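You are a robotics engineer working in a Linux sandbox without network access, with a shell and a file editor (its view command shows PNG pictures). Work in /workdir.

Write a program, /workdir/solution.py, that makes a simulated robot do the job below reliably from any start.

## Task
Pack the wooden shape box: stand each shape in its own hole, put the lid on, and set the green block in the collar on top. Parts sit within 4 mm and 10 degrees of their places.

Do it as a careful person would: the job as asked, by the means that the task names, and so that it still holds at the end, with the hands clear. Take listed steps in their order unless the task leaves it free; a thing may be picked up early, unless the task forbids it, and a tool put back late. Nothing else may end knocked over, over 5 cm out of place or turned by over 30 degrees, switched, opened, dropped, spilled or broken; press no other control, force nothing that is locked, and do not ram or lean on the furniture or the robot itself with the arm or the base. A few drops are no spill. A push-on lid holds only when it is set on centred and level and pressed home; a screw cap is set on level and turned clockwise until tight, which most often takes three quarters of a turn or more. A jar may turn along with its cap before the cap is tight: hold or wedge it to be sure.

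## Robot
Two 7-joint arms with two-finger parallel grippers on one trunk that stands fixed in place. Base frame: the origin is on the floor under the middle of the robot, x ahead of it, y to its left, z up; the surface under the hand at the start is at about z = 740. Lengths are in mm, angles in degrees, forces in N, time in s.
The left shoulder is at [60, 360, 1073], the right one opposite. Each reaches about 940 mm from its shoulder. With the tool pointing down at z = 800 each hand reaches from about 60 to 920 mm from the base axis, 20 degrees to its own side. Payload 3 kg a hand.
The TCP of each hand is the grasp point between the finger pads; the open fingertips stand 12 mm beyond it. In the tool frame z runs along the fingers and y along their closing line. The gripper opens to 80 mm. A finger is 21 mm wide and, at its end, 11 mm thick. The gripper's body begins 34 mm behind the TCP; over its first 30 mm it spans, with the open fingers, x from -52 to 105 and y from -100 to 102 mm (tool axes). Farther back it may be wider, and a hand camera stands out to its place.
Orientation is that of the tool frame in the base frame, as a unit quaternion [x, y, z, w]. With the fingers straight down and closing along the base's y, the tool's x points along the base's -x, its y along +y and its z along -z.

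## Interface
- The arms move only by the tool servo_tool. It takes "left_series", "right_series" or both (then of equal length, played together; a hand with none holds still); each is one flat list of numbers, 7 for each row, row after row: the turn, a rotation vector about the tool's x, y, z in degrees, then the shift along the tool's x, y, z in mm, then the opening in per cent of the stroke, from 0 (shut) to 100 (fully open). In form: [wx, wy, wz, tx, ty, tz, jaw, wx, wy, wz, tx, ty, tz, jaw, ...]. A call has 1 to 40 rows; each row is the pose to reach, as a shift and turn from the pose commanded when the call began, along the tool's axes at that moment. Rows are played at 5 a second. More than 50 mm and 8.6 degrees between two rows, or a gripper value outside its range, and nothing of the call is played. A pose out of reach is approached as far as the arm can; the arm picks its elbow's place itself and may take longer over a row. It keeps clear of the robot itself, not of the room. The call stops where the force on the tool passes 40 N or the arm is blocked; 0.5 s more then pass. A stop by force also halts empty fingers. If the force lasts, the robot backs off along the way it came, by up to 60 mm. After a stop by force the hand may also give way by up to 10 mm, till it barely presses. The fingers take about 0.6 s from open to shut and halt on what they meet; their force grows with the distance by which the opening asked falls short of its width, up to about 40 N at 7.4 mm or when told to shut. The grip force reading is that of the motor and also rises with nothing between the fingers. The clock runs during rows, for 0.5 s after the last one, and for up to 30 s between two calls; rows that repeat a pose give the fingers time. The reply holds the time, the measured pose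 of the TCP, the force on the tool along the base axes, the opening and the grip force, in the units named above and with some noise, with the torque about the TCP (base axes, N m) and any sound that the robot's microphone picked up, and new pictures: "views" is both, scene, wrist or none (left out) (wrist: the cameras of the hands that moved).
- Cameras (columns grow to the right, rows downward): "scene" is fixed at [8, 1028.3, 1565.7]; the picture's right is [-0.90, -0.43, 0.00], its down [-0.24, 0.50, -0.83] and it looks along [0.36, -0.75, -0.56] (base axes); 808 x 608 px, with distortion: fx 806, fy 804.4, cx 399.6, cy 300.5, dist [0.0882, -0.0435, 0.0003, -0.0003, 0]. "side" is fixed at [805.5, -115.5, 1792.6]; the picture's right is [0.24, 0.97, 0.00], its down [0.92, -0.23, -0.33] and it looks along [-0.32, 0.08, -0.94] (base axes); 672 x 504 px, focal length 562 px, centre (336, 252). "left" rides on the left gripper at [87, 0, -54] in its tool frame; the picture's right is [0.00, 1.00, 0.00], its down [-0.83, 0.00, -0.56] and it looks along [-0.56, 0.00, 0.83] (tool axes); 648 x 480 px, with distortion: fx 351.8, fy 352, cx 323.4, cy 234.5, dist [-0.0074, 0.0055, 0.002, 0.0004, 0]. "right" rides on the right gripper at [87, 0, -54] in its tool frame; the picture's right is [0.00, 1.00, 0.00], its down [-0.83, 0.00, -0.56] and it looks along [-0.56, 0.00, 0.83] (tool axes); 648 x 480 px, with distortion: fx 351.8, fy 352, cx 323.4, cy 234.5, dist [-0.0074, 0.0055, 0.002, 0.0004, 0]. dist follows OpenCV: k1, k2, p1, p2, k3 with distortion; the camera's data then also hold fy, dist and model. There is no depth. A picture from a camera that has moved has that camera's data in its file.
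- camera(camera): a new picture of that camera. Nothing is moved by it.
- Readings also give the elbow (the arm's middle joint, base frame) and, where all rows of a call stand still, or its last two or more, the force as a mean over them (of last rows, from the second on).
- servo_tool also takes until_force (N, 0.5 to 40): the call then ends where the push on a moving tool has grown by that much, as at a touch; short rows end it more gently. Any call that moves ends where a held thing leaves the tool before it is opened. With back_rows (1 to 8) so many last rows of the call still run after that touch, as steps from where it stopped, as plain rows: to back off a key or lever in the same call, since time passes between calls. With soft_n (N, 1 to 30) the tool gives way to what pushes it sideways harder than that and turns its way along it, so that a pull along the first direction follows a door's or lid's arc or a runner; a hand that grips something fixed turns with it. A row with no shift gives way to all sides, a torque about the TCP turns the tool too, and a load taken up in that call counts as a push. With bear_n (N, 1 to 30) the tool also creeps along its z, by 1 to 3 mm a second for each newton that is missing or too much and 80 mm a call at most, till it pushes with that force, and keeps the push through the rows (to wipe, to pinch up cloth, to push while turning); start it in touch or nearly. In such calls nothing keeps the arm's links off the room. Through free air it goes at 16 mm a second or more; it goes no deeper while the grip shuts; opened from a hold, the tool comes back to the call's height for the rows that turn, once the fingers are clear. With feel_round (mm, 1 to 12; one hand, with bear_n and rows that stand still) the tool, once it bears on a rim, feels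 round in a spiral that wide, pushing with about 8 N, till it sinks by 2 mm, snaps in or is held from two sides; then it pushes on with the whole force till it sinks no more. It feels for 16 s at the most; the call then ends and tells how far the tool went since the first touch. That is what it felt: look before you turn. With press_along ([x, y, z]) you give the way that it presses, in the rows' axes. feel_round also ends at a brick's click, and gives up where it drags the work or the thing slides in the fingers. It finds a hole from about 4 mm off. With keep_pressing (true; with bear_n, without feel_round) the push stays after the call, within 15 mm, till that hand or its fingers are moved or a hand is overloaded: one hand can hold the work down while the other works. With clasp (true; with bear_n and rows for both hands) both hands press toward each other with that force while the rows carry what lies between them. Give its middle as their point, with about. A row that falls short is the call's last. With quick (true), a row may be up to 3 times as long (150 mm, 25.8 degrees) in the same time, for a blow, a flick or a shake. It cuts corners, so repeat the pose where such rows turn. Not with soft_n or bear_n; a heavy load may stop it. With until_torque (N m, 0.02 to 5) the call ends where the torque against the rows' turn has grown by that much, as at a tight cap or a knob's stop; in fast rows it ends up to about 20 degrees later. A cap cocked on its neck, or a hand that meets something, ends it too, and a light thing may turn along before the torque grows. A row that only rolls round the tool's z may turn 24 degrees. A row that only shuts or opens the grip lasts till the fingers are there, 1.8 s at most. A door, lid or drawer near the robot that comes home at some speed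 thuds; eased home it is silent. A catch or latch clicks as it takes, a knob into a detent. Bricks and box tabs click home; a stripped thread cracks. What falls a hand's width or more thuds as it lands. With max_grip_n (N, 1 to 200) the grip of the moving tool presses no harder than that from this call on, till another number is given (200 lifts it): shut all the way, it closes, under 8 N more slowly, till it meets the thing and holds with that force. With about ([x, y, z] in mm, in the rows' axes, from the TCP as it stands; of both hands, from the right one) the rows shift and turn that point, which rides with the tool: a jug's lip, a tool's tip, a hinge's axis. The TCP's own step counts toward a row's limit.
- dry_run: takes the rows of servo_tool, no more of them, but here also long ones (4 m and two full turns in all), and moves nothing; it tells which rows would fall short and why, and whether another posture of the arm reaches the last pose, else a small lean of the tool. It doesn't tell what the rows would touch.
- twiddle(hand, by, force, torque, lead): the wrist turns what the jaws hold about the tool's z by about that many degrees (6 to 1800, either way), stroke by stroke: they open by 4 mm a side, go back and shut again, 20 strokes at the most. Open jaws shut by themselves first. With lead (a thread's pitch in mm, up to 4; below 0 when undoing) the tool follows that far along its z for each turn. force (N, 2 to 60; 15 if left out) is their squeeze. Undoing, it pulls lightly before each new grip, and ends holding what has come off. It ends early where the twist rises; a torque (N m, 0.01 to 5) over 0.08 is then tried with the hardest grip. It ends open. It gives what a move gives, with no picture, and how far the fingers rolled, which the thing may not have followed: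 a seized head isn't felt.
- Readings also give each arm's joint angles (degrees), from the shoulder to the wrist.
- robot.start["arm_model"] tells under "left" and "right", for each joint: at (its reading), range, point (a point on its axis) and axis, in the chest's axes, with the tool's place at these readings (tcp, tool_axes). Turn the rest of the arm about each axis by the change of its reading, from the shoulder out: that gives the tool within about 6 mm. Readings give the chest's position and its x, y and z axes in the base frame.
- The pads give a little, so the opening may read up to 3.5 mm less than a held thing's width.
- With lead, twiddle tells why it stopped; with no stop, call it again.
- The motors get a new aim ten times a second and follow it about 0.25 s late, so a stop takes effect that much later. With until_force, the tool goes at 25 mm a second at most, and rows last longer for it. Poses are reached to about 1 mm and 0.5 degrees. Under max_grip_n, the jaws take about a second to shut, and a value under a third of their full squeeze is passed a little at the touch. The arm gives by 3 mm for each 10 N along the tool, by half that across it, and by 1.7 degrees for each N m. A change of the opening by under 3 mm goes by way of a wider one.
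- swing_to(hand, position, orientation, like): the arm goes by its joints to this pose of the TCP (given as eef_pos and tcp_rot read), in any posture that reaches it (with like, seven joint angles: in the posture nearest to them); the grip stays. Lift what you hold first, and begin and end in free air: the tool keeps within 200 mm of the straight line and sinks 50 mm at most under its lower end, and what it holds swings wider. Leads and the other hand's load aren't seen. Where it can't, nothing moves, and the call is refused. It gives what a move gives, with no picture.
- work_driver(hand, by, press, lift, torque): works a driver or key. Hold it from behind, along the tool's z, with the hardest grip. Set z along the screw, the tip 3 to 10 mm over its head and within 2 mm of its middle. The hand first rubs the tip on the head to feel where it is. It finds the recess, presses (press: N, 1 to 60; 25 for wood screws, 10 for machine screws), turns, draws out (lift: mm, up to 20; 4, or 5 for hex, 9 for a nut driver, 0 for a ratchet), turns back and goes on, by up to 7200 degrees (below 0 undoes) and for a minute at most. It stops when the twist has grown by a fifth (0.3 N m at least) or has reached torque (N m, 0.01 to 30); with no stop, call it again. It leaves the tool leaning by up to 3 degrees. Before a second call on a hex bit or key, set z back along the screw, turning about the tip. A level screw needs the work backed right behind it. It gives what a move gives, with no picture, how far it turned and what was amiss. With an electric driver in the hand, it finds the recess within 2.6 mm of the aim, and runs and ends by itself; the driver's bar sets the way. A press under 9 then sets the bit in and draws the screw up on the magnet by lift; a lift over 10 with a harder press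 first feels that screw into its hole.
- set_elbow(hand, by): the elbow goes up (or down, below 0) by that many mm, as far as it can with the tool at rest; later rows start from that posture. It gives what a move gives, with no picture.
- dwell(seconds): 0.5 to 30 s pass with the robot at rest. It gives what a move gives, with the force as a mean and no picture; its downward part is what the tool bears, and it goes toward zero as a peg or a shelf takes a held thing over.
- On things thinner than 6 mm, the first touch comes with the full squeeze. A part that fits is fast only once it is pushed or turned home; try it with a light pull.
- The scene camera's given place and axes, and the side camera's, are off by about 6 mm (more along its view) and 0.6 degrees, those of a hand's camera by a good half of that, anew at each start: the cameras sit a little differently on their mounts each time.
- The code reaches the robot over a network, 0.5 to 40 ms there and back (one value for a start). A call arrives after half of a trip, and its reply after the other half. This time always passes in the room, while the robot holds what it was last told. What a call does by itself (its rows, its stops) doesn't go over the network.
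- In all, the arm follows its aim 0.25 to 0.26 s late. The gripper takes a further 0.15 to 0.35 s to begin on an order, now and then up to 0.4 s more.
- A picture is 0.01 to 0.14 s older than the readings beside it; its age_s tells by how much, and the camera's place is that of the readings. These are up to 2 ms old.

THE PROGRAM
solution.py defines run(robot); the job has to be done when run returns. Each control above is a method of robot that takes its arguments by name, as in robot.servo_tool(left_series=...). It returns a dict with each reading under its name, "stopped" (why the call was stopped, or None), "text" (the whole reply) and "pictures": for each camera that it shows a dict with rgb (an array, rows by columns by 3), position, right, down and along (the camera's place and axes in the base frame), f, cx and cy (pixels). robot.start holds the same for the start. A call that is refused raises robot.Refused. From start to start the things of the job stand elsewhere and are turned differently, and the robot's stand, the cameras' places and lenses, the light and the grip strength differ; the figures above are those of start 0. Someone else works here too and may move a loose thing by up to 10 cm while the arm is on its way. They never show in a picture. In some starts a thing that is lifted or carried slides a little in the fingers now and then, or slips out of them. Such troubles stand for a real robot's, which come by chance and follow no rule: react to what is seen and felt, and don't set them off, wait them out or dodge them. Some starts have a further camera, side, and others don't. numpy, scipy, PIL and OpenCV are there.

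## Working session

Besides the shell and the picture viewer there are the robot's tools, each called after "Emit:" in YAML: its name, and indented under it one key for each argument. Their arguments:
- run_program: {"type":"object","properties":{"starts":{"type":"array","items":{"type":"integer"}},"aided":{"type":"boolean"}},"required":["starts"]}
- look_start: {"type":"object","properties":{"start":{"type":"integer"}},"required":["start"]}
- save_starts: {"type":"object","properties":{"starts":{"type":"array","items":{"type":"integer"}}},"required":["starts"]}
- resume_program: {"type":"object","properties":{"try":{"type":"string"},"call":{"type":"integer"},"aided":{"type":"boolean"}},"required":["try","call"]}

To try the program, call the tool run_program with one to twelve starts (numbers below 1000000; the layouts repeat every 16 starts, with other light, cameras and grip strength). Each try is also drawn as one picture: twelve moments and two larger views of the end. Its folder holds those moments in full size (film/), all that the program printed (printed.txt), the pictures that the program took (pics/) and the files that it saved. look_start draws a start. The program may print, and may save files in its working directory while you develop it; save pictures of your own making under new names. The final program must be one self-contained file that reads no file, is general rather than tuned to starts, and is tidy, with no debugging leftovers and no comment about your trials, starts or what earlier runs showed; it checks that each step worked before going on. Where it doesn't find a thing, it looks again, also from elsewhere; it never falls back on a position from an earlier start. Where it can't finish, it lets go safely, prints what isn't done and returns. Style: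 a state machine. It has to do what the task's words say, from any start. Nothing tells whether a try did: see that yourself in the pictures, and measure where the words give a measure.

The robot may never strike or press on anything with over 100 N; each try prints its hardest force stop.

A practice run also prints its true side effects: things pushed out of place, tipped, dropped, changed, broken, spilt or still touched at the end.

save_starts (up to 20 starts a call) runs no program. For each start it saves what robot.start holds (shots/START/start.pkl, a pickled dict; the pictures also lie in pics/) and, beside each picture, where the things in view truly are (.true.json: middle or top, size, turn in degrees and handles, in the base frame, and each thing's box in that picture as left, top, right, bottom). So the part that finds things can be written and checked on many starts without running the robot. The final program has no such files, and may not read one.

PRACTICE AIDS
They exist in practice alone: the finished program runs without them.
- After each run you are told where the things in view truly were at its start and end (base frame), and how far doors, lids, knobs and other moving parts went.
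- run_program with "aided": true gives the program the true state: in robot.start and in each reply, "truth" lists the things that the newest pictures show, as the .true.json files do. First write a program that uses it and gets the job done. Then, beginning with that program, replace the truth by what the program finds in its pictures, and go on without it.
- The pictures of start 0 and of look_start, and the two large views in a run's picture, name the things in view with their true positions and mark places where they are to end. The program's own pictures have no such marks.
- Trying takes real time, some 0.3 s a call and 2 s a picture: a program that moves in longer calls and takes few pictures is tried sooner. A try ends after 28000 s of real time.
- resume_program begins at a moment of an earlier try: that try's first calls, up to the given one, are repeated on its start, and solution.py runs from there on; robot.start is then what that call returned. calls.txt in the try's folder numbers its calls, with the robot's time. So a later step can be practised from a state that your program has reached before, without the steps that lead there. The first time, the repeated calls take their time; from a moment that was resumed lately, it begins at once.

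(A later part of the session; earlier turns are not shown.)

Emit:
run_program:
  starts: [17,18,19,20,21,22,23,24]
  aided: true

```text
start 17: the program ran to its end; ended at 57 s after 25 calls; force stops 0; side effects: none; picture: runs/005_start17/film.png
truly, at the start (base frame, mm): square shape middle [369.0, -191.0, 760.0], turned 112.0 degrees; oval shape middle [622.0, 26.0, 760.0], turned -177.0 degrees; hexagon shape middle [624.0, -192.0, 760.0], turned -46.0 degrees; rectangle shape middle [673.0, -7.0, 760.0], turned 178.0 degrees; diamond shape middle [542.0, -179.0, 760.0], turned 6.0 degrees; star shape middle [799.0, -65.0, 760.0], turned 127.0 degrees; parallelogram shape middle [721.0, -92.0, 760.0], turned 157.0 degrees; clover shape middle [775.0, -250.0, 760.0], turned -62.0 degrees; shape box lid middle [506.0, 477.0, 772.0], turned 133.0 degrees; top block middle [564.0, -8.0, 760.0], turned -20.0 degrees; shape box middle [595.0, 175.0, 764.0], turned -90.0 degrees; face plate middle [565.0, -415.0, 748.0], turned -89.0 degrees; battery pack middle [710.0, -330.0, 749.0], turned -84.0 degrees; rumble motor middle [695.0, -405.0, 751.0], turned -90.0 degrees; brass thumb nut middle [750.0, -405.0, 748.0], turned -90.0 degrees; rumble motor middle [695.0, -460.0, 751.0], turned -90.0 degrees
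truly, at the end (base frame, mm): square shape middle [369.0, -191.0, 760.0], turned 112.0 degrees; oval shape middle [622.0, 26.0, 760.0], turned -177.0 degrees; hexagon shape middle [624.0, -192.0, 760.0], turned -46.0 degrees; rectangle shape middle [673.0, -7.0, 760.0], turned 178.0 degrees; diamond shape middle [542.0, -179.0, 760.0], turned 6.0 degrees; star shape middle [799.0, -65.0, 760.0], turned 127.0 degrees; parallelogram shape middle [721.0, -92.0, 760.0], turned 157.0 degrees; clover shape middle [775.0, -250.0, 760.0], turned -62.0 degrees; shape box lid middle [506.0, 477.0, 772.0], turned 133.0 degrees; top block middle [564.0, -8.0, 760.0], turned -20.0 degrees; shape box middle [595.0, 175.0, 764.0], turned -90.0 degrees; battery pack middle [710.0, -330.0, 749.0], turned -84.0 degrees; tennis ball middle [883.0, -182.0, 777.0], turned 63.0 degrees; odds dish middle [883.0, -182.0, 753.0], turned 63.0 degrees; shape set leaflet middle [879.0, 239.0, 873.0], turned -95.0 degrees; face plate middle [565.0, -415.0, 748.0], turned -89.0 degrees
02  0.  ] None F [-0.8, -0.6, -0.2] None w 79.9 0.1 14.2
6 cal left [519.  202.  939.5] err [0.72 0.47 0.57] [-0.07 -0.13 -0.08] None F [-0.4, 0.0, -0.8] None w 79.9 0.1 15.8
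7 cal left [578.9 157.5 928.6] err [ 0.   -0.87  0.03] [0.14 0.04 0.1 ] None F [0.3, -0.3, -0.5] None w 79.9 0.1 18.3
8 look shape box lid left [506.2 477.6 899.1] err [ 0.2  0.6 -0.9] [0. 0. 0.] None F [-0.8, -0.2, -0.7] None w 79.9 0.0 21.0
9  left [ 379.7  480.1 1029.6] err [-0.3  0.1 -0.4] [0. 0. 0.] None F [-0.8, 0.9, -1.3] [-0.75, -0.13, 0.31] w 79.9 0.1 23.0
10 survey right [ 457.4 -220.6 1025.2] err [-0.11 -0.6  -0.08] [ 0.25 -0.1   0.06] None F [0.6, 0.9, 0.7] None w 80.0 0.1 25.3
11 survey right [ 654.1 -200.3 1038.4] err [ 0.23 -0.3  -0.69] [-0.09 -0.07  0.24] None F [0.1, 0.0, -0.1] None w 80.0 0.1 27.0
12 cal right [573.1 182.5 928.4] err [-0.14 -0.42 -0.17] [-0.16 -0.16 -0.09] None F [-1.4, 0.5, 0.9] None w 80.0 0.0 30.1
13 cal right [536.3 116.4 929.3] err [-0.43 -0.33 -0.21] [ 0.12 -0.09  0.05] None F [-1.0, -0.5, 0.1] None w 80.0 0.1 32.6
14 cal right [537.2 117.3 939.4] err [-0.4  -0.3   0.47] [-0.04  0.16  0.17] None F [1.0, 0.0, 0.8] None w 80.0 0.0 34.4
15 cal right [602.1 153.1 928.9] err [-0.82 -0.14  0.33] [-0.09  0.09  0.16] None F [0.9, -0.2, 0.0] None w 80.0 0.0 36.9
16 look square shape right [ 369.1 -191.2  865.1] err [ 0.1 -0.2  0.1] [ 0.08  0.14 -0.12] None F [0.2, -0.5, 0.5] None w 47.9 0.1 39.9
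17 look oval shape right [622.1  25.4 865.3] err [ 0.1 -0.6  0.3] [-0.07 -0.15  0.03] None F [0.2, 1.2, -0.4] None w 47.9 0.0 42.5
18 look hexagon shape right [ 625.6 -193.2  865.1] err [ 1.6 -1.2  0.1] [ 0.1   0.05 -0.04] None F [0.3, -0.7, -0.7] None w 47.9 0.0 44.4
19 look rectangle shape right [673.   -7.6 865.2] err [ 0.  -0.6  0.2] [ 0.15  0.21 -0.19] None F [0.2, 0.5, 0.6] None w 47.9 0.0 46.3
20 look diamond shape right [ 541.6 -179.3  865. ] err [-0.4 -0.3  0. ] [ 0.01  0.11 -0.23] None F [0.1, -0.5, 0.3] None w 47.9 0.0 48.9
21 look star shape right [783.9 -70.1 864.9] err [-0.51  0.72 -0.1 ] [-0.23  0.11  0.19] None F [-0.5, -1.0, 0.0] None w 47.9 0.0 51.0
22 look parallelogram shape right [720.1 -92.7 866.5] err [-0.9 -0.7  1.5] [-0.23 -0.11  0.18] None F [0.7, 0.0, 0.6] None w 47.9 0.1 52.3
23 look clover shape right [ 774.  -251.   864.7] err [-1.  -1.  -0.3] [0.24 0.1  0.21] None F [-0.3, 0.0, -0.1] None w 47.9 0.1 54.2
24 look top block right [563.5  -7.3 865.2] err [-0.5  0.7  0.2] [ 0.   -0.11  0.08] None F [0.2, 0.2, 0.1] None w 47.9 0.0 56.8

start 18: the program ran to its end; ended at 57 s after 25 calls; force stops 0; side effects: none; picture: runs/005_start18/film.png
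truly, at the start (base frame, mm): square shape middle [508.0, -149.0, 760.0], turned 94.0 degrees; oval shape middle [397.0, 170.0, 760.0], turned 145.0 degrees; hexagon shape middle [730.0, -139.0, 760.0], turned 6.0 degrees; rectangle shape middle [753.0, 115.0, 760.0], turned -112.0 degrees; diamond shape middle [653.0, -78.0, 760.0], turned -41.0 degrees; star shape middle [436.0, 3.0, 760.0], turned -99.0 degrees; parallelogram shape middle [540.0, -64.0, 760.0], turned -151.0 degrees; clover shape middle [331.0, -148.0, 760.0], turned -75.0 degrees; shape box lid middle [590.0, 473.0, 772.0], turned 61.0 degrees; top block middle [674.0, 8.0, 760.0], turned -74.0 degrees; shape box middle [595.0, 175.0, 764.0], turned -90.0 degrees; face plate middle [565.0, -415.0, 748.0], turned -89.0 degrees; battery pack middle [710.0, -330.0, 749.0], turned -84.0 degrees; rumble motor middle [695.0, -405.0, 751.0], turned -90.0 degrees; tennis ball middle [830.0, -305.0, 777.0], turned 81.0 degrees
truly, at the end (base frame, mm): square shape middle [508.0, -149.0, 760.0], turned 94.0 degrees; oval shape middle [397.0, 170.0, 760.0], turned 145.0 degrees; hexagon shape middle [730.0, -139.0, 760.0], turned 6.0 degrees; rectangle shape middle [753.0, 115.0, 760.0], turned -112.0 degrees; diamond shape middle [653.0, -78.0, 760.0], turned -41.0 degrees; star shape middle [436.0, 3.0, 760.0], turned -99.0 degrees; parallelogram shape middle [540.0, -64.0, 760.0], turned -151.0 degrees; clover shape middle [331.0, -148.0, 760.0], turned -75.0 degrees; shape box lid middle [590.0, 473.0, 772.0], turned 61.0 degrees; top block middle [674.0, 8.0, 760.0], turned -74.0 degrees; shape box middle [595.0, 175.0, 764.0], turned -90.0 degrees; shape set leaflet middle [900.0, 99.0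, 873.0], turned -89.0 degrees; battery pack middle [710.0, -330.0, 749.0], turned -84.0 degrees; tennis ball middle [830.0, -305.0, 777.0], turned 81.0 degrees; odds dish middle [830.0, -305.0, 753.0], turned 81.0 degrees; rumble motor middle [695.0, -405.0, 751.0], turned -90.0 degrees
22] None F [0.2, -0.5, 0.0] None w 80.2 0.0 14.0
6 cal left [517.6 201.7 938. ] err [-0.68  0.17 -0.93] [-0.07 -0.13  0.04] None F [-0.8, 0.5, 0.0] None w 80.2 0.0 15.6
7 cal left [578.4 158.5 928.2] err [-0.5   0.13 -0.37] [ 0.09  0.13 -0.05] None F [-0.5, -0.3, 0.3] None w 80.2 0.1 18.1
8 look shape box lid left [588.5 476.3 900.2] err [-1.5  3.3  0.2] [0.   0.   0.11] None F [0.1, 0.4, -0.3] None w 80.2 0.1 20.5
9  left [ 377.6  477.9 1031.4] err [-2.4 -2.1  1.4] [0. 0. 0.] None F [0.3, -0.5, 0.4] [-0.55, -0.41, 0.33] w 80.2 0.1 22.8
10 survey right [ 458.2 -220.8 1027.3] err [ 0.69 -0.8   2.02] [-0.22 -0.1   0.05] None F [0.7, 0.2, 0.4] None w 79.8 0.0 25.0
11 survey right [ 655.  -200.7 1040.3] err [ 1.13 -0.7   1.21] [ 0.1   0.05 -0.13] None F [-0.4, 1.4, 0.3] None w 79.8 0.0 26.7
12 cal right [574.6 180.9 927.1] err [ 1.36 -2.02 -1.47] [-0.23  0.08  0.03] None F [0.5, -0.9, 0.2] None w 79.8 0.1 29.9
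13 cal right [536.7 116.3 928.7] err [-0.03 -0.43 -0.81] [-0.01  0.    0.21] None F [-0.5, -0.2, 1.4] None w 79.8 0.1 32.4
14 cal right [537.6 118.3 939.1] err [-0.    0.7   0.17] [ 0.1  -0.15 -0.1 ] None F [0.5, -0.1, -0.4] None w 79.8 0.1 34.2
15 cal right [602.7 152.8 927.6] err [-0.22 -0.44 -0.97] [-0.1   0.22 -0.26] None F [0.2, -0.4, 0.8] None w 79.8 0.1 36.7
16 look square shape right [ 507.4 -153.2  866.3] err [-0.6 -4.2  1.3] [-0.1  -0.06 -0.09] None F [-0.2, 0.1, -1.3] None w 48.0 0.1 39.3
17 look oval shape right [395.5 169.  867.5] err [-1.5 -1.   2.5] [-0.03  0.23  0.05] None F [-0.6, 0.2, -0.3] None w 48.0 0.0 41.9
18 look hexagon shape right [ 730.5 -142.6  862.7] err [ 0.5 -3.6 -2.3] [ 0.11 -0.01 -0.04] None F [0.1, 0.6, -0.3] None w 48.0 0.0 45.0
19 look rectangle shape right [703.   78.5 862.7] err [-0.38 -2.49 -2.3 ] [-0.04  0.23 -0.14] None F [-0.3, -0.1, 0.7] None w 48.0 0.0 47.0
20 look diamond shape right [652.1 -78.  861.1] err [-0.9  0.  -3.9] [ 0.11  0.12 -0.14] None F [0.1, 0.3, 0.5] None w 48.0 0.0 48.7
21 look star shape right [433.3   2.2 866.3] err [-2.7 -0.8  1.3] [ 0.15 -0.07  0.08] None F [-0.2, 0.5, -0.3] None w 48.0 0.1 50.7
22 look parallelogram shape right [539.  -66.7 864.3] err [-1.  -2.7 -0.7] [-0.03  0.11  0.06] None F [-0.4, 0.1, 0.0] None w 48.0 0.0 52.2
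23 look clover shape right [ 329.8 -149.4  867.6] err [-1.2 -1.4  2.6] [0.   0.   0.13] None F [-0.2, -0.3, 0.2] None w 48.0 0.1 54.2
24 look top block right [673.6   8.9 868.7] err [-0.4  0.9  3.7] [0.22 0.07 0.2 ] None F [0.4, 0.5, -1.4] None w 48.0 0.1 57.0

start 19: the program ran to its end; ended at 55 s after 25 calls; force stops 0; side effects: none; picture: runs/005_start19/film.png
truly, at the start (base frame, mm): square shape middle [450.0, 107.0, 760.0], turned -146.0 degrees; oval shape middle [563.0, 22.0, 760.0], turned -155.0 degrees; hexagon shape middle [740.0, -28.0, 760.0], turned 85.0 degrees; rectangle shape middle [751.0, 127.0, 760.0], turned 31.0 degrees; diamond shape middle [645.0, -3.0, 760.0], turned 126.0 degrees; star shape middle [479.0, -63.0, 760.0], turned -118.0 degrees; parallelogram shape middle [430.0, -141.0, 760.0], turned 7.0 degrees; clover shape middle [420.0, -204.0, 760.0], turned -71.0 degrees; shape box lid middle [583.0, 442.0, 772.0], turned -170.0 degrees; top block middle [671.0, -211.0, 760.0], turned 69.0 degrees; shape box middle [595.0, 175.0, 764.0], turned -90.0 degrees; battery pack middle [710.0, -330.0, 749.0], turned -84.0 degrees
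truly, at the end (base frame, mm): square shape middle [450.0, 107.0, 760.0], turned -146.0 degrees; oval shape middle [563.0, 22.0, 760.0], turned -155.0 degrees; hexagon shape middle [740.0, -28.0, 760.0], turned 85.0 degrees; rectangle shape middle [751.0, 127.0, 760.0], turned 31.0 degrees; diamond shape middle [645.0, -3.0, 760.0], turned 126.0 degrees; star shape middle [479.0, -63.0, 760.0], turned -118.0 degrees; parallelogram shape middle [430.0, -141.0, 760.0], turned 7.0 degrees; clover shape middle [420.0, -204.0, 760.0], turned -71.0 degrees; shape box lid middle [583.0, 442.0, 772.0], turned -170.0 degrees; top block middle [671.0, -211.0, 760.0], turned 69.0 degrees; battery pack middle [710.0, -330.0, 749.0], turned -84.0 degrees; tennis ball middle [812.0, -289.0, 777.0], turned 98.0 degrees; odds dish middle [812.0, -289.0, 753.0], turned 98.0 degrees; rumble motor middle [695.0, -405.0, 751.0], turned -90.0 degrees; brass thumb nut middle [750.0, -405.0, 748.0], turned -90.0 degrees; face plate middle [565.0, -415.0, 748.0], turned -89.0 degrees
None F [-0.8, 0.0, -0.7] None w 80.1 0.2 14.5
6 cal left [518.8 201.7 940.3] err [0.52 0.17 1.37] [ 0.16 -0.05  0.16] None F [-0.4, 0.2, 0.5] None w 80.1 0.0 16.1
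7 cal left [578.5 159.6 928.7] err [-0.4   1.23  0.13] [0.01 0.35 0.09] None F [-0.5, 0.5, -0.5] None w 80.1 0.1 18.6
8 look shape box lid left [584.3 441.8 901.6] err [ 1.3 -0.2  1.6] [-0.11 -0.11  0.  ] None F [-0.1, -0.6, 0.7] None w 80.1 0.0 21.1
9  left [ 380.7  480.9 1029.9] err [ 0.7  0.9 -0.1] [-0.11 -0.11  0.  ] None F [0.0, 0.8, -0.3] [-0.9, 0.01, 0.24] w 80.1 0.1 23.4
10 survey right [ 458.2 -217.5 1023.5] err [ 0.69  2.5  -1.78] [0.02 0.24 0.11] None F [0.2, -0.6, -0.1] None w 80.1 0.0 25.5
11 survey right [ 655.3 -197.1 1038.3] err [ 1.43  2.9  -0.79] [-0.09  0.06  0.24] None F [0.3, -0.4, 0.1] None w 80.1 0.0 27.2
12 cal right [571.6 186.1 927.9] err [-1.64  3.18 -0.67] [-0.22  0.07  0.28] None F [0.6, 0.5, 0.0] None w 80.1 0.1 30.3
13 cal right [537.7 116.4 929.7] err [ 0.97 -0.33  0.19] [-0.03 -0.01  0.11] None F [-0.3, -0.1, -0.5] None w 80.1 0.0 32.8
14 cal right [537.8 117.  938.7] err [ 0.2  -0.6  -0.23] [-0.1   0.02  0.01] None F [-0.3, -0.1, 0.6] None w 80.1 0.1 34.5
15 cal right [603.1 152.6 929.2] err [ 0.18 -0.64  0.63] [-0.08  0.08  0.06] None F [-0.5, -0.8, 0.2] None w 80.1 0.1 37.1
16 look square shape right [450.1 107.2 865.5] err [0.1 0.2 0.5] [ 0.11  0.23 -0.09] None F [0.0, 0.0, 0.2] None w 47.7 0.0 40.6
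17 look oval shape right [564.2  23.1 865.3] err [1.2 1.1 0.3] [-0.07  0.14 -0.28] None F [0.5, 0.0, 0.2] None w 47.7 0.1 42.3
18 look hexagon shape right [739.2 -28.2 865. ] err [-0.8 -0.2  0. ] [-0.22 -0.13 -0.02] None F [0.5, 0.5, -0.1] None w 47.7 0.0 44.2
19 look rectangle shape right [697.4  88.  864.6] err [-0.17 -1.34 -0.4 ] [-0.23 -0.11  0.09] None F [-0.7, 0.0, 0.2] None w 47.7 0.2 45.8
20 look diamond shape right [644.   -3.6 864.8] err [-1.  -0.6 -0.2] [ 0.21 -0.14  0.07] None F [-0.6, -0.1, 0.1] None w 47.7 0.1 48.1
21 look star shape right [478.6 -61.8 864.4] err [-0.4  1.2 -0.6] [ 0.01 -0.11 -0.35] None F [-0.5, 0.2, -1.8] None w 47.7 0.0 50.2
22 look parallelogram shape right [ 430.  -141.6  864. ] err [ 0.  -0.6 -1. ] [ 0.01  0.34 -0.07] None F [0.2, -0.4, -0.3] None w 47.7 0.0 51.5
23 look clover shape right [ 419.6 -203.7  865.4] err [-0.4  0.3  0.4] [ 0.23 -0.   -0.08] None F [0.4, -0.5, 0.4] None w 47.7 0.0 52.7
24 look top block right [ 670.6 -209.9  865.3] err [-0.4  1.1  0.3] [-0.24 -0.1   0.17] None F [0.3, -0.4, -0.4] None w 47.7 0.0 54.8

start 20: the program ran to its end; ended at 60 s after 25 calls; force stops 0; side effects: none; picture: runs/005_start20/film.png
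truly, at the start (base frame, mm): square shape middle [494.0, -125.0, 760.0], turned -104.0 degrees; oval shape middle [578.0, -46.0, 760.0], turned 36.0 degrees; hexagon shape middle [392.0, -37.0, 760.0], turned -53.0 degrees; rectangle shape middle [678.0, 16.0, 760.0], turned -161.0 degrees; diamond shape middle [401.0, -240.0, 760.0], turned 102.0 degrees; star shape middle [772.0, -99.0, 760.0], turned -44.0 degrees; parallelogram shape middle [655.0, -117.0, 760.0], turned -170.0 degrees; clover shape middle [500.0, -11.0, 760.0], turned -124.0 degrees; shape box lid middle [452.0, 459.0, 772.0], turned 167.0 degrees; top block middle [687.0, -232.0, 760.0], turned 66.0 degrees; shape box middle [595.0, 175.0, 764.0], turned -90.0 degrees; battery pack middle [710.0, -330.0, 749.0], turned -84.0 degrees; rumble motor middle [695.0, -405.0, 751.0], turned -90.0 degrees; shape set leaflet middle [871.0, 208.0, 873.0], turned -100.0 degrees; tennis ball middle [851.0, -212.0, 777.0], turned 63.0 degrees; brass thumb nut middle [750.0, -405.0, 748.0], turned -90.0 degrees
truly, at the end (base frame, mm): square shape middle [494.0, -125.0, 760.0], turned -104.0 degrees; oval shape middle [578.0, -46.0, 760.0], turned 36.0 degrees; hexagon shape middle [392.0, -37.0, 760.0], turned -53.0 degrees; rectangle shape middle [678.0, 16.0, 760.0], turned -161.0 degrees; diamond shape middle [401.0, -240.0, 760.0], turned 102.0 degrees; star shape middle [772.0, -99.0, 760.0], turned -44.0 degrees; parallelogram shape middle [655.0, -117.0, 760.0], turned -170.0 degrees; clover shape middle [500.0, -11.0, 760.0], turned -124.0 degrees; shape box lid middle [452.0, 459.0, 772.0], turned 167.0 degrees; top block middle [687.0, -232.0, 760.0], turned 66.0 degrees; battery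 pack middle [710.0, -330.0, 749.0], turned -84.0 degrees; tennis ball middle [851.0, -212.0, 777.0], turned 63.0 degrees; odds dish middle [851.0, -212.0, 753.0], turned 63.0 degrees; rumble motor middle [695.0, -405.0, 751.0], turned -90.0 degrees; brass thumb nut middle [750.0, -405.0, 748.0], turned -90.0 degrees; face plate middle [565.0, -415.0, 748.0], turned -89.0 degrees
-0.01 -0.15] None F [-0.6, -0.6, 0.3] None w 80.0 0.1 14.5
6 cal left [520.2 200.5 939.7] err [ 1.92 -1.03  0.77] [-0.2  -0.23 -0.1 ] None F [-0.1, -0.1, 0.5] None w 80.0 0.2 16.1
7 cal left [579.1 160.1 928.6] err [0.2  1.73 0.03] [-0.27  0.1  -0.14] None F [0.3, 1.6, 0.2] None w 80.0 0.0 18.6
8 look shape box lid left [451.7 460.5 900.1] err [-0.3  1.5  0.1] [0.11 0.   0.  ] None F [-0.8, 0.5, -0.1] None w 80.0 0.0 21.1
9  left [ 381.1  480.7 1031.2] err [1.1 0.7 1.2] [0.11 0.   0.11] None F [-0.3, 0.0, -0.1] [-0.89, 0.19, -0.03] w 80.0 0.1 22.9
10 survey right [ 456.5 -221.4 1025.9] err [-1.01 -1.4   0.62] [ 0.11  0.01 -0.02] None F [-0.4, -0.3, 0.6] None w 80.4 0.0 25.0
11 survey right [ 652.9 -201.7 1037.9] err [-0.97 -1.7  -1.19] [-0.11  0.06  0.01] None F [1.2, -0.9, -0.3] None w 80.4 0.0 26.7
12 cal right [574.6 182.2 928.9] err [ 1.36 -0.72  0.33] [-0.01  0.04 -0.09] None F [0.2, 0.0, 0.1] None w 80.4 0.1 29.8
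13 cal right [537.2 116.7 930.3] err [ 0.47 -0.03  0.79] [ 0.14 -0.2  -0.04] None F [-0.3, 0.5, -0.8] None w 80.4 0.0 32.3
14 cal right [536.9 117.3 938.7] err [-0.7  -0.3  -0.23] [ 0.17  0.   -0.09] None F [0.5, 0.2, -0.6] None w 80.4 0.1 34.0
15 cal right [603.2 153.3 928.9] err [0.28 0.06 0.33] [-0.06 -0.07  0.17] None F [0.3, 0.0, 0.4] None w 80.4 0.0 36.7
16 look square shape right [ 492.8 -127.   863.9] err [-1.2 -2.  -1.1] [ 0.23 -0.03 -0.25] None F [-0.2, 0.1, 0.6] None w 48.1 0.1 40.7
17 look oval shape right [577.7 -48.1 864.2] err [-0.3 -2.1 -0.8] [ 0.08 -0.14 -0.05] None F [0.1, -0.2, 0.5] None w 48.1 0.0 42.0
18 look hexagon shape right [391.8 -38.4 864.9] err [-0.2 -1.4 -0.1] [0.14 0.09 0.12] None F [0.6, -0.6, 0.8] None w 48.1 0.1 43.7
19 look rectangle shape right [675.6  16.9 865.3] err [-2.4  0.9  0.3] [0.   0.   0.08] None F [0.3, 0.5, 1.2] None w 48.1 0.1 46.5
20 look diamond shape right [ 401.2 -240.4  863.2] err [ 0.2 -0.4 -1.8] [-0.07  0.15 -0.17] None F [0.0, -0.4, 0.2] None w 48.1 0.0 49.6
21 look star shape right [771.2 -98.6 863.6] err [-0.8  0.4 -1.4] [ 0.11  0.01 -0.13] None F [0.4, 0.0, -0.3] None w 48.1 0.1 52.5
22 look parallelogram shape right [ 655.5 -117.2  865.6] err [ 0.5 -0.2  0.6] [-0.03 -0.16  0.02] None F [-0.8, -0.2, 0.4] None w 48.1 0.0 54.8
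23 look clover shape right [499.4 -10.8 865.2] err [-0.6  0.2  0.2] [0.   0.   0.04] None F [-0.5, -0.5, 0.6] None w 48.1 0.1 57.5
24 look top block right [ 686.3 -232.2  863.1] err [-0.7 -0.2 -1.9] [0.13 0.22 0.34] None F [-0.4, -0.7, 1.8] None w 48.1 0.1 60.0

start 21: the program ran to its end; ended at 58 s after 25 calls; force stops 0; side effects: none; picture: runs/005_start21/film.png
truly, at the start (base frame, mm): square shape middle [763.0, -147.0, 760.0], turned 136.0 degrees; oval shape middle [693.0, -318.0, 760.0], turned -45.0 degrees; hexagon shape middle [663.0, -241.0, 760.0], turned -37.0 degrees; rectangle shape middle [704.0, -130.0, 760.0], turned -28.0 degrees; diamond shape middle [532.0, -94.0, 760.0], turned -19.0 degrees; star shape middle [770.0, -244.0, 760.0], turned 126.0 degrees; parallelogram shape middle [805.0, 34.0, 760.0], turned 27.0 degrees; clover shape middle [574.0, -190.0, 760.0], turned -159.0 degrees; shape box lid middle [608.0, 393.0, 772.0], turned 31.0 degrees; top block middle [528.0, -300.0, 760.0], turned -23.0 degrees; shape box middle [645.0, 75.0, 764.0], turned -90.0 degrees; battery pack middle [760.0, -430.0, 749.0], turned -84.0 degrees; rumble motor middle [745.0, -505.0, 751.0], turned -90.0 degrees; face plate middle [615.0, -515.0, 748.0], turned -89.0 degrees
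truly, at the end (base frame, mm): square shape middle [763.0, -147.0, 760.0], turned 136.0 degrees; oval shape middle [693.0, -318.0, 760.0], turned -45.0 degrees; hexagon shape middle [663.0, -241.0, 760.0], turned -37.0 degrees; rectangle shape middle [704.0, -130.0, 760.0], turned -28.0 degrees; diamond shape middle [532.0, -94.0, 760.0], turned -19.0 degrees; star shape middle [770.0, -244.0, 760.0], turned 126.0 degrees; parallelogram shape middle [805.0, 34.0, 760.0], turned 27.0 degrees; clover shape middle [574.0, -190.0, 760.0], turned -159.0 degrees; shape box lid middle [608.0, 393.0, 772.0], turned 31.0 degrees; top block middle [528.0, -300.0, 760.0], turned -23.0 degrees; face plate middle [615.0, -515.0, 748.0], turned -89.0 degrees; battery pack middle [760.0, -430.0, 749.0], turned -84.0 degrees; rumble motor middle [745.0, -505.0, 751.0], turned -90.0 degrees; rumble motor middle [745.0, -560.0, 751.0], turned -90.0 degrees; brass thumb nut middle [800.0, -505.0, 748.0], turned -90.0 degrees; brass thumb nut middle [800.0, -565.0, 748.0], turned -90.0 degrees
.6, -0.4] None w 79.9 0.0 14.8
6 cal left [571.5 112.7 937.6] err [-0.52  2.15 -1.33] [ 0.05 -0.13  0.03] None F [0.6, -0.4, 0.5] None w 79.9 0.0 16.4
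7 cal left [627.7  59.8 928.7] err [ 0.69 -0.62  0.13] [ 0.07 -0.06  0.2 ] None F [-0.3, 0.0, 0.1] None w 79.9 0.2 18.9
8 look shape box lid left [608.5 391.5 901.9] err [ 0.5 -1.5  1.9] [-0.11 -0.11  0.23] None F [-0.2, 1.4, -0.1] None w 79.9 0.1 21.6
9  left [ 382.1  478.3 1027.7] err [ 2.1 -1.7 -2.3] [-0.11 -0.11  0.23] None F [0.8, 0.2, 0.0] [-0.43, 0.14, 0.23] w 79.9 0.0 24.0
10 survey right [ 460.5 -220.6 1025.1] err [ 2.99 -0.6  -0.18] [-0.27 -0.1  -0.18] None F [-0.1, 0.3, -0.4] None w 80.0 0.2 26.2
11 survey right [ 657.1 -198.8 1039.9] err [3.23 1.2  0.81] [ 0.1  -0.18 -0.13] None F [0.0, -0.7, 0.0] None w 80.0 0.0 28.0
12 cal right [626.4  84.3 929. ] err [ 1.77 -1.7   0.43] [-0.16 -0.15  0.05] None F [0.5, -0.3, -0.2] None w 80.0 0.0 30.5
13 cal right [601.2  42.2 928.9] err [ 0.18 -0.1  -0.61] [0.02 0.1  0.07] None F [0.0, -0.1, 0.5] None w 80.0 0.2 33.0
14 cal right [579.4  26.1 939.9] err [-0.46 -0.46  0.97] [-0.1  -0.01 -0.06] None F [-1.0, -0.1, 1.2] None w 80.0 0.1 34.7
15 cal right [650.4  51.  927.8] err [ 0.73 -1.32 -0.77] [ 0.09  0.08 -0.09] None F [-0.6, -0.6, 0.5] None w 80.0 0.1 37.3
16 look square shape right [ 762.3 -147.7  866.4] err [-0.7 -0.7  1.4] [0.02 0.11 0.1 ] None F [-0.1, 0.8, -0.1] None w 48.0 0.0 41.2
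17 look oval shape right [ 693.8 -317.2  866.4] err [0.8 0.8 1.4] [ 0.09 -0.13 -0.22] None F [-0.8, -0.5, 0.1] None w 48.0 0.1 43.0
18 look hexagon shape right [ 662.4 -241.7  865. ] err [-0.6 -0.7  0. ] [-0.14 -0.29 -0.04] None F [-0.6, 0.6, 0.8] None w 48.0 0.0 45.1
19 look rectangle shape right [ 703.1 -127.4  864.2] err [-0.9  2.6 -0.8] [-0.1   0.13  0.21] None F [-0.1, -0.5, 0.3] None w 48.0 0.0 47.2
20 look diamond shape right [531.5 -97.7 866.7] err [-0.5 -3.7  1.7] [ 0.11 -0.04  0.02] None F [-0.8, -0.4, 1.2] None w 48.0 0.1 49.0
21 look star shape right [ 771.  -243.1  866.8] err [1.  0.9 1.8] [ 0.13 -0.1   0.18] None F [0.1, -0.2, -0.8] None w 48.0 0.0 51.3
22 look parallelogram shape right [746.9   4.  861.3] err [-2.61 -0.65 -3.7 ] [-0.08  0.24  0.09] None F [0.5, 0.1, -0.5] None w 48.0 0.1 53.4
23 look clover shape right [ 574.9 -191.   866.2] err [ 0.9 -1.   1.2] [ 0.06 -0.1  -0.08] None F [-0.6, 0.1, 0.4] None w 48.0 0.1 56.2
24 look top block right [ 527.  -301.6  864.7] err [-1.  -1.6 -0.3] [-0.12  0.1   0.05] None F [-0.8, 0.5, -0.4] None w 48.0 0.0 58.3

start 22: the program ran to its end; ended at 57 s after 25 calls; force stops 0; side effects: none; picture: runs/005_start22/film.png
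truly, at the start (base frame, mm): square shape middle [700.0, -279.0, 760.0], turned -146.0 degrees; oval shape middle [592.0, -203.0, 760.0], turned 63.0 degrees; hexagon shape middle [485.0, -225.0, 760.0], turned -169.0 degrees; rectangle shape middle [606.0, -315.0, 760.0], turned -38.0 degrees; diamond shape middle [691.0, -149.0, 760.0], turned 69.0 degrees; star shape middle [464.0, -386.0, 760.0], turned -107.0 degrees; parallelogram shape middle [777.0, -369.0, 760.0], turned -136.0 degrees; clover shape middle [404.0, 45.0, 760.0], turned -117.0 degrees; shape box lid middle [574.0, 331.0, 772.0], turned 137.0 degrees; top block middle [347.0, -164.0, 760.0], turned 18.0 degrees; shape box middle [595.0, 25.0, 764.0], turned -90.0 degrees; face plate middle [565.0, -565.0, 748.0], turned -89.0 degrees; shape set leaflet middle [841.0, 84.0, 873.0], turned -92.0 degrees; battery pack middle [710.0, -480.0, 749.0], turned -84.0 degrees; rumble motor middle [695.0, -555.0, 751.0], turned -90.0 degrees; rumble motor middle [695.0, -610.0, 751.0], turned -90.0 degrees
truly, at the end (base frame, mm): square shape middle [700.0, -279.0, 760.0], turned -146.0 degrees; oval shape middle [592.0, -203.0, 760.0], turned 63.0 degrees; hexagon shape middle [485.0, -225.0, 760.0], turned -169.0 degrees; rectangle shape middle [606.0, -315.0, 760.0], turned -38.0 degrees; diamond shape middle [691.0, -149.0, 760.0], turned 69.0 degrees; star shape middle [464.0, -386.0, 760.0], turned -107.0 degrees; parallelogram shape middle [777.0, -369.0, 760.0], turned -136.0 degrees; clover shape middle [404.0, 45.0, 760.0], turned -117.0 degrees; shape box lid middle [574.0, 331.0, 772.0], turned 137.0 degrees; top block middle [347.0, -164.0, 760.0], turned 18.0 degrees; shape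 box middle [595.0, 25.0, 764.0], turned -90.0 degrees; folded orange shorts middle [444.0, 761.0, 762.0], turned -89.0 degrees; folded orange shorts middle [449.0, 770.0, 747.0], turned -91.0 degrees
 -0.2] None w 80.2 0.0 14.6
6 cal left [526.4  68.6 938.1] err [ 0.2   0.52 -0.83] [-0.08  0.03 -0.06] None F [-0.4, -0.3, 0.2] None w 80.2 0.0 16.4
7 cal left [575.8  12.  929. ] err [ 0.23 -0.41  0.43] [-0.07  0.11 -0.11] None F [-0.4, 0.5, -0.2] None w 80.2 0.1 18.9
8 look shape box lid left [575.6 331.  898.4] err [ 1.6  0.  -1.6] [ 0.23 -0.11  0.11] None F [0.1, 1.7, 0.3] None w 80.2 0.1 21.4
9  left [ 380.   479.9 1026.7] err [ 0.  -0.1 -3.3] [ 0.23 -0.11  0.11] None F [-0.2, 0.2, 0.0] [-0.72, 0.33, 0.17] w 80.2 0.1 23.7
10 survey right [ 457.3 -219.8 1025.6] err [-0.21  0.2   0.32] [-0.22 -0.1   0.05] None F [-0.1, -0.1, 0.3] None w 80.1 0.0 25.9
11 survey right [ 652.8 -199.6 1039.5] err [-1.07  0.4   0.41] [-0.11  0.4   0.01] None F [0.7, 0.0, 0.4] None w 80.1 0.0 27.6
12 cal right [572.2  35.4 929.2] err [-2.6  -0.92  0.63] [-0.02  0.19 -0.  ] None F [0.1, 0.6, -0.4] None w 80.1 0.1 29.9
13 cal right [605.9  33.1 929.5] err [-1.33 -0.7  -0.01] [ 0.06  0.03 -0.14] None F [-0.6, -0.3, 0.2] None w 80.1 0.0 32.4
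14 cal right [527.1 -22.4 938.2] err [-2.01  0.02 -0.73] [-0.03 -0.09  0.11] None F [-0.2, -0.3, 0.4] None w 80.1 0.0 34.1
15 cal right [599.3   1.7 928.5] err [-0.01 -0.55 -0.07] [ 0.08  0.18 -0.1 ] None F [-0.1, 1.1, 0.5] None w 80.1 0.1 36.7
16 look square shape right [ 699.5 -279.1  866.4] err [-0.5 -0.1  1.4] [ 0.11  0.   -0.22] None F [0.8, -0.1, -0.4] None w 47.8 0.1 40.0
17 look oval shape right [ 593.1 -202.9  866.7] err [1.1 0.1 1.7] [ 0.13  0.09 -0.08] None F [-0.6, -0.7, -0.5] None w 47.8 0.0 41.6
18 look hexagon shape right [ 485.2 -224.6  865.6] err [0.2 0.4 0.6] [-0.23 -0.01 -0.09] None F [-0.6, 0.2, -0.1] None w 47.8 0.1 43.1
19 look rectangle shape right [ 606.3 -315.3  866.8] err [ 0.3 -0.3  1.8] [0.11 0.01 0.32] None F [0.3, 0.8, 0.1] None w 47.8 0.0 44.8
20 look diamond shape right [ 690.8 -148.5  864.8] err [-0.2  0.5 -0.2] [0.09 0.24 0.02] None F [-0.7, -1.3, 0.2] None w 47.8 0.0 46.6
21 look star shape right [ 463.  -386.1  865.5] err [-1.  -0.1  0.5] [-0.14  0.08 -0.07] None F [1.1, -0.8, 0.3] None w 47.8 0.0 49.3
22 look parallelogram shape right [ 777.2 -369.3  865.6] err [ 0.2 -0.3  0.6] [ 0.01 -0.11  0.17] None F [-0.2, 0.1, -1.5] None w 47.8 0.1 51.8
23 look clover shape right [401.4  43.8 864.9] err [-2.6 -1.2 -0.1] [ 0.08 -0.21  0.18] None F [-0.9, -0.8, -0.9] None w 47.8 0.0 55.3
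24 look top block right [ 346.3 -162.9  865.4] err [-0.7  1.1  0.4] [ 0.1  -0.12 -0.14] None F [-0.3, 0.1, 0.3] None w 47.8 0.1 57.5

start 23: the program ran to its end; ended at 57 s after 25 calls; force stops 0; side effects: none; picture: runs/005_start23/film.png
truly, at the start (base frame, mm): square shape middle [658.0, -276.0, 760.0], turned -101.0 degrees; oval shape middle [529.0, -71.0, 760.0], turned -77.0 degrees; hexagon shape middle [427.0, -117.0, 760.0], turned -144.0 degrees; rectangle shape middle [779.0, -127.0, 760.0], turned -147.0 degrees; diamond shape middle [408.0, 49.0, 760.0], turned 55.0 degrees; star shape middle [702.0, -191.0, 760.0], turned 69.0 degrees; parallelogram shape middle [620.0, -140.0, 760.0], turned -62.0 degrees; clover shape middle [635.0, -61.0, 760.0], turned 61.0 degrees; shape box lid middle [556.0, 389.0, 772.0], turned 70.0 degrees; top block middle [493.0, -264.0, 760.0], turned 123.0 degrees; battery pack middle [710.0, -380.0, 749.0], turned -84.0 degrees; tennis ball middle [804.0, -298.0, 777.0], turned 83.0 degrees; shape box middle [595.0, 125.0, 764.0], turned -90.0 degrees; face plate middle [565.0, -465.0, 748.0], turned -89.0 degrees; odds dish middle [804.0, -298.0, 753.0], turned 83.0 degrees; rumble motor middle [695.0, -455.0, 751.0], turned -90.0 degrees
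truly, at the end (base frame, mm): square shape middle [658.0, -276.0, 760.0], turned -101.0 degrees; oval shape middle [529.0, -71.0, 760.0], turned -77.0 degrees; hexagon shape middle [427.0, -117.0, 760.0], turned -144.0 degrees; rectangle shape middle [779.0, -127.0, 760.0], turned -147.0 degrees; diamond shape middle [408.0, 49.0, 760.0], turned 55.0 degrees; star shape middle [702.0, -191.0, 760.0], turned 69.0 degrees; parallelogram shape middle [620.0, -140.0, 760.0], turned -62.0 degrees; clover shape middle [635.0, -61.0, 760.0], turned 61.0 degrees; shape box lid middle [556.0, 389.0, 772.0], turned 70.0 degrees; top block middle [493.0, -264.0, 760.0], turned 123.0 degrees; face plate middle [565.0, -465.0, 748.0], turned -89.0 degrees; battery pack middle [710.0, -380.0, 749.0], turned -84.0 degrees; tennis ball middle [804.0, -298.0, 777.0], turned 83.0 degrees; odds dish middle [804.0, -298.0, 753.0], turned 83.0 degrees; shape box middle [595.0, 125.0, 764.0], turned -90.0 degrees
F [-0.2, -0.7, -0.3] None w 80.0 0.1 14.0
6 cal left [520.2 157.4 938.9] err [-0.48 -0.25 -0.03] [0.05 0.14 0.24] None F [0.4, -0.8, 0.2] None w 80.0 0.2 15.7
7 cal left [577.7 108.8 928.5] err [ 0.1  -0.92 -0.07] [-0.01  0.2  -0.1 ] None F [0.0, 0.2, -0.5] None w 80.0 0.2 18.2
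8 look shape box lid left [557.3 388.6 901.1] err [ 1.3 -0.4  1.1] [ 0.   -0.11 -0.11] None F [-0.4, 0.2, 0.0] None w 80.0 0.1 20.5
9  left [ 379.5  480.2 1030. ] err [-0.5  0.2  0. ] [ 0.   -0.11 -0.11] None F [-0.5, -0.2, 0.4] [-0.8, 0.07, 0.15] w 80.0 0.1 22.7
10 survey right [ 458.6 -219.3 1025.6] err [1.09 0.7  0.32] [-0.09  0.01  0.14] None F [-0.1, -0.6, 0.7] None w 80.1 0.0 24.9
11 survey right [ 654.5 -201.6 1039.2] err [ 0.63 -1.6   0.11] [0.02 0.06 0.23] None F [-0.8, 0.6, 0.3] None w 80.1 0.0 26.6
12 cal right [573.6 133.4 927.8] err [-0.06 -0.57 -0.77] [-0.1  -0.14  0.26] None F [0.1, 0.0, -0.2] None w 80.1 0.0 29.5
13 cal right [559.3  92.8 929.8] err [-0.2  -0.02  0.29] [-0.04 -0.12  0.26] None F [-0.1, 0.6, -0.2] None w 80.1 0.0 32.0
14 cal right [535.3  70.4 939.2] err [ 0.44 -0.08  0.27] [ 0.13 -0.06 -0.02] None F [0.4, -0.9, 0.1] None w 80.1 0.1 33.5
15 cal right [601.6 102.  928.4] err [-0.24 -0.88 -0.17] [ 0.12  0.07 -0.15] None F [0.0, 0.0, -0.2] None w 80.1 0.0 36.1
16 look square shape right [ 658.8 -275.7  865.4] err [0.8 0.3 0.4] [ 0.    0.   -0.13] None F [-0.8, 0.0, 0.0] None w 47.9 0.0 39.6
17 look oval shape right [528.  -71.8 864.8] err [-1.  -0.8 -0.2] [ 0.02 -0.23  0.26] None F [0.1, -0.3, -0.6] None w 47.9 0.0 41.7
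18 look hexagon shape right [ 426.8 -117.3  865. ] err [-0.2 -0.3  0. ] [-0.22 -0.07 -0.15] None F [0.8, 0.1, 0.2] None w 47.9 0.1 43.2
19 look rectangle shape right [ 779.  -128.1  865.4] err [ 0.  -1.1  0.4] [ 0.13  0.22 -0.18] None F [0.3, 0.5, -0.7] None w 47.9 0.1 45.8
20 look diamond shape right [407.9  49.5 864.3] err [-0.1  0.5 -0.7] [ 0.22  0.05 -0.04] None F [0.0, -0.1, 0.2] None w 47.9 0.1 48.7
21 look star shape right [ 701.8 -191.6  865.3] err [-0.2 -0.6  0.3] [-0.23 -0.   -0.06] None F [-0.1, -0.5, 0.2] None w 47.9 0.1 51.5
22 look parallelogram shape right [ 619.5 -140.5  864.6] err [-0.5 -0.5 -0.4] [-0.11 -0.3   0.08] None F [0.3, 0.4, 0.0] None w 47.9 0.1 53.5
23 look clover shape right [634.1 -60.5 864.7] err [-0.9  0.5 -0.3] [-0.08 -0.14  0.07] None F [0.4, 0.3, -1.0] None w 47.9 0.0 54.8
24 look top block right [ 492.2 -264.2  864.4] err [-0.8 -0.2 -0.6] [-0.04 -0.25 -0.08] None F [0.1, 0.1, -0.2] None w 47.9 0.1 56.9

start 24: the program ran to its end; ended at 57 s after 25 calls; force stops 0; side effects: none; picture: runs/005_start24/film.png
truly, at the start (base frame, mm): square shape middle [451.0, -259.0, 760.0], turned -101.0 degrees; oval shape middle [398.0, 108.0, 760.0], turned 70.0 degrees; hexagon shape middle [653.0, -120.0, 760.0], turned 120.0 degrees; rectangle shape middle [669.0, -269.0, 760.0], turned -176.0 degrees; diamond shape middle [616.0, -282.0, 760.0], turned 94.0 degrees; star shape middle [736.0, -230.0, 760.0], turned 148.0 degrees; parallelogram shape middle [500.0, -265.0, 760.0], turned 91.0 degrees; clover shape middle [540.0, -94.0, 760.0], turned -34.0 degrees; shape box lid middle [464.0, 361.0, 772.0], turned -146.0 degrees; top block middle [623.0, -194.0, 760.0], turned -129.0 degrees; shape box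 middle [595.0, 75.0, 764.0], turned -90.0 degrees; face plate middle [565.0, -515.0, 748.0], turned -89.0 degrees; battery pack middle [710.0, -430.0, 749.0], turned -84.0 degrees; rumble motor middle [695.0, -505.0, 751.0], turned -90.0 degrees; rumble motor middle [695.0, -560.0, 751.0], turned -90.0 degrees; brass thumb nut middle [750.0, -505.0, 748.0], turned -90.0 degrees
truly, at the end (base frame, mm): square shape middle [451.0, -259.0, 760.0], turned -101.0 degrees; oval shape middle [398.0, 108.0, 760.0], turned 70.0 degrees; hexagon shape middle [653.0, -120.0, 760.0], turned 120.0 degrees; rectangle shape middle [669.0, -269.0, 760.0], turned -176.0 degrees; diamond shape middle [616.0, -282.0, 760.0], turned 94.0 degrees; star shape middle [736.0, -230.0, 760.0], turned 148.0 degrees; parallelogram shape middle [500.0, -265.0, 760.0], turned 91.0 degrees; clover shape middle [540.0, -94.0, 760.0], turned -34.0 degrees; shape box lid middle [464.0, 361.0, 772.0], turned -146.0 degrees; top block middle [623.0, -194.0, 760.0], turned -129.0 degrees; tennis ball middle [838.0, -331.0, 777.0], turned 113.0 degrees; battery pack middle [710.0, -430.0, 749.0], turned -84.0 degrees; odds dish middle [838.0, -331.0, 753.0], turned 113.0 degrees; shape box middle [595.0, 75.0, 764.0], turned -90.0 degrees; rumble motor middle [695.0, -505.0, 751.0], turned -90.0 degrees; face plate middle [565.0, -515.0, 748.0], turned -89.0 degrees
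] None w 79.7 0.1 14.0
6 cal left [522.6 112.8 936.7] err [-0.76 -0.37 -2.23] [-0.02 -0.03  0.08] None F [0.2, -0.3, 0.9] None w 79.7 0.1 15.5
7 cal left [576.3  62.4 928.4] err [-0.2   1.32 -0.17] [ 0.04  0.24 -0.13] None F [0.0, -0.1, 0.6] None w 79.7 0.1 18.0
8 look shape box lid left [461.6 361.3 900.9] err [-2.4  0.3  0.9] [-0.11 -0.11 -0.11] None F [1.0, 0.1, -0.8] None w 79.7 0.1 20.6
9  left [ 380.3  480.3 1030.3] err [0.3 0.3 0.3] [-0.11 -0.11 -0.11] None F [-0.2, -0.5, -0.6] [-0.82, 0.47, 0.56] w 79.7 0.0 22.5
10 survey right [ 456.3 -221.7 1022.6] err [-1.21 -1.7  -2.68] [-0.25 -0.1  -0.06] None F [-0.1, -0.3, -1.1] None w 79.9 0.2 24.7
11 survey right [ 654.6 -202.5 1036.7] err [ 0.73 -2.5  -2.39] [-0.14  0.29 -0.22] None F [0.5, -0.9, -0.4] None w 79.9 0.1 26.5
12 cal right [574.   86.3 927.6] err [-0.17  1.19 -0.97] [ 0.04 -0.01 -0.07] None F [-0.1, 0.6, 0.0] None w 79.9 0.1 28.8
13 cal right [582.7  66.  929. ] err [-0.41  0.67 -0.51] [-0.02  0.02  0.2 ] None F [-1.0, 0.3, -0.6] None w 79.9 0.1 31.3
14 cal right [531.9  23.5 939.3] err [-0.12 -0.29  0.37] [ 0.09 -0.   -0.1 ] None F [0.7, -0.2, 1.4] None w 79.9 0.1 32.9
15 cal right [600.7  53.  928. ] err [ 0.05  0.45 -0.57] [0.15 0.04 0.22] None F [-0.4, -0.5, -0.6] None w 79.9 0.1 35.5
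16 look square shape right [ 451.  -260.3  866.3] err [ 0.  -1.3  1.3] [ 0.18 -0.18 -0.05] None F [-1.1, 0.3, -1.7] None w 47.8 0.1 39.9
17 look oval shape right [398.1 109.4 862.8] err [ 0.1  1.4 -2.2] [-0.23 -0.02  0.16] None F [-0.1, 0.4, 0.2] None w 47.8 0.1 42.8
18 look hexagon shape right [ 648.9 -121.2  862.4] err [-4.1 -1.2 -2.6] [-0.06  0.25  0.16] None F [-0.2, 0.8, 0.5] None w 47.8 0.0 45.5
19 look rectangle shape right [ 668.8 -269.7  865.1] err [-0.2 -0.7  0.1] [-0.07 -0.15  0.19] None F [-0.5, -0.4, -0.1] None w 47.8 0.1 48.0
20 look diamond shape right [ 615.7 -281.5  865.9] err [-0.3  0.5  0.9] [ 0.11 -0.2   0.08] None F [0.4, 1.5, 0.4] None w 47.8 0.1 49.3
21 look star shape right [ 735.6 -226.9  866. ] err [-0.4  3.1  1. ] [-0.34 -0.11 -0.11] None F [0.4, -0.4, 0.3] None w 47.8 0.0 51.6
22 look parallelogram shape right [ 499.7 -265.6  864. ] err [-0.3 -0.6 -1. ] [-0.2  -0.15 -0.27] None F [0.3, 0.3, -0.6] None w 47.8 0.0 53.5
23 look clover shape right [537.8 -91.8 865.3] err [-2.2  2.2  0.3] [ 0.01 -0.23 -0.07] None F [0.0, -0.4, -0.6] None w 47.8 0.1 55.4
24 look top block right [ 622.6 -192.7  864.8] err [-0.4  1.3 -0.2] [ 0.1  -0.13 -0.09] None F [0.0, -0.4, -0.4] None w 47.8 0.1 56.9
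```

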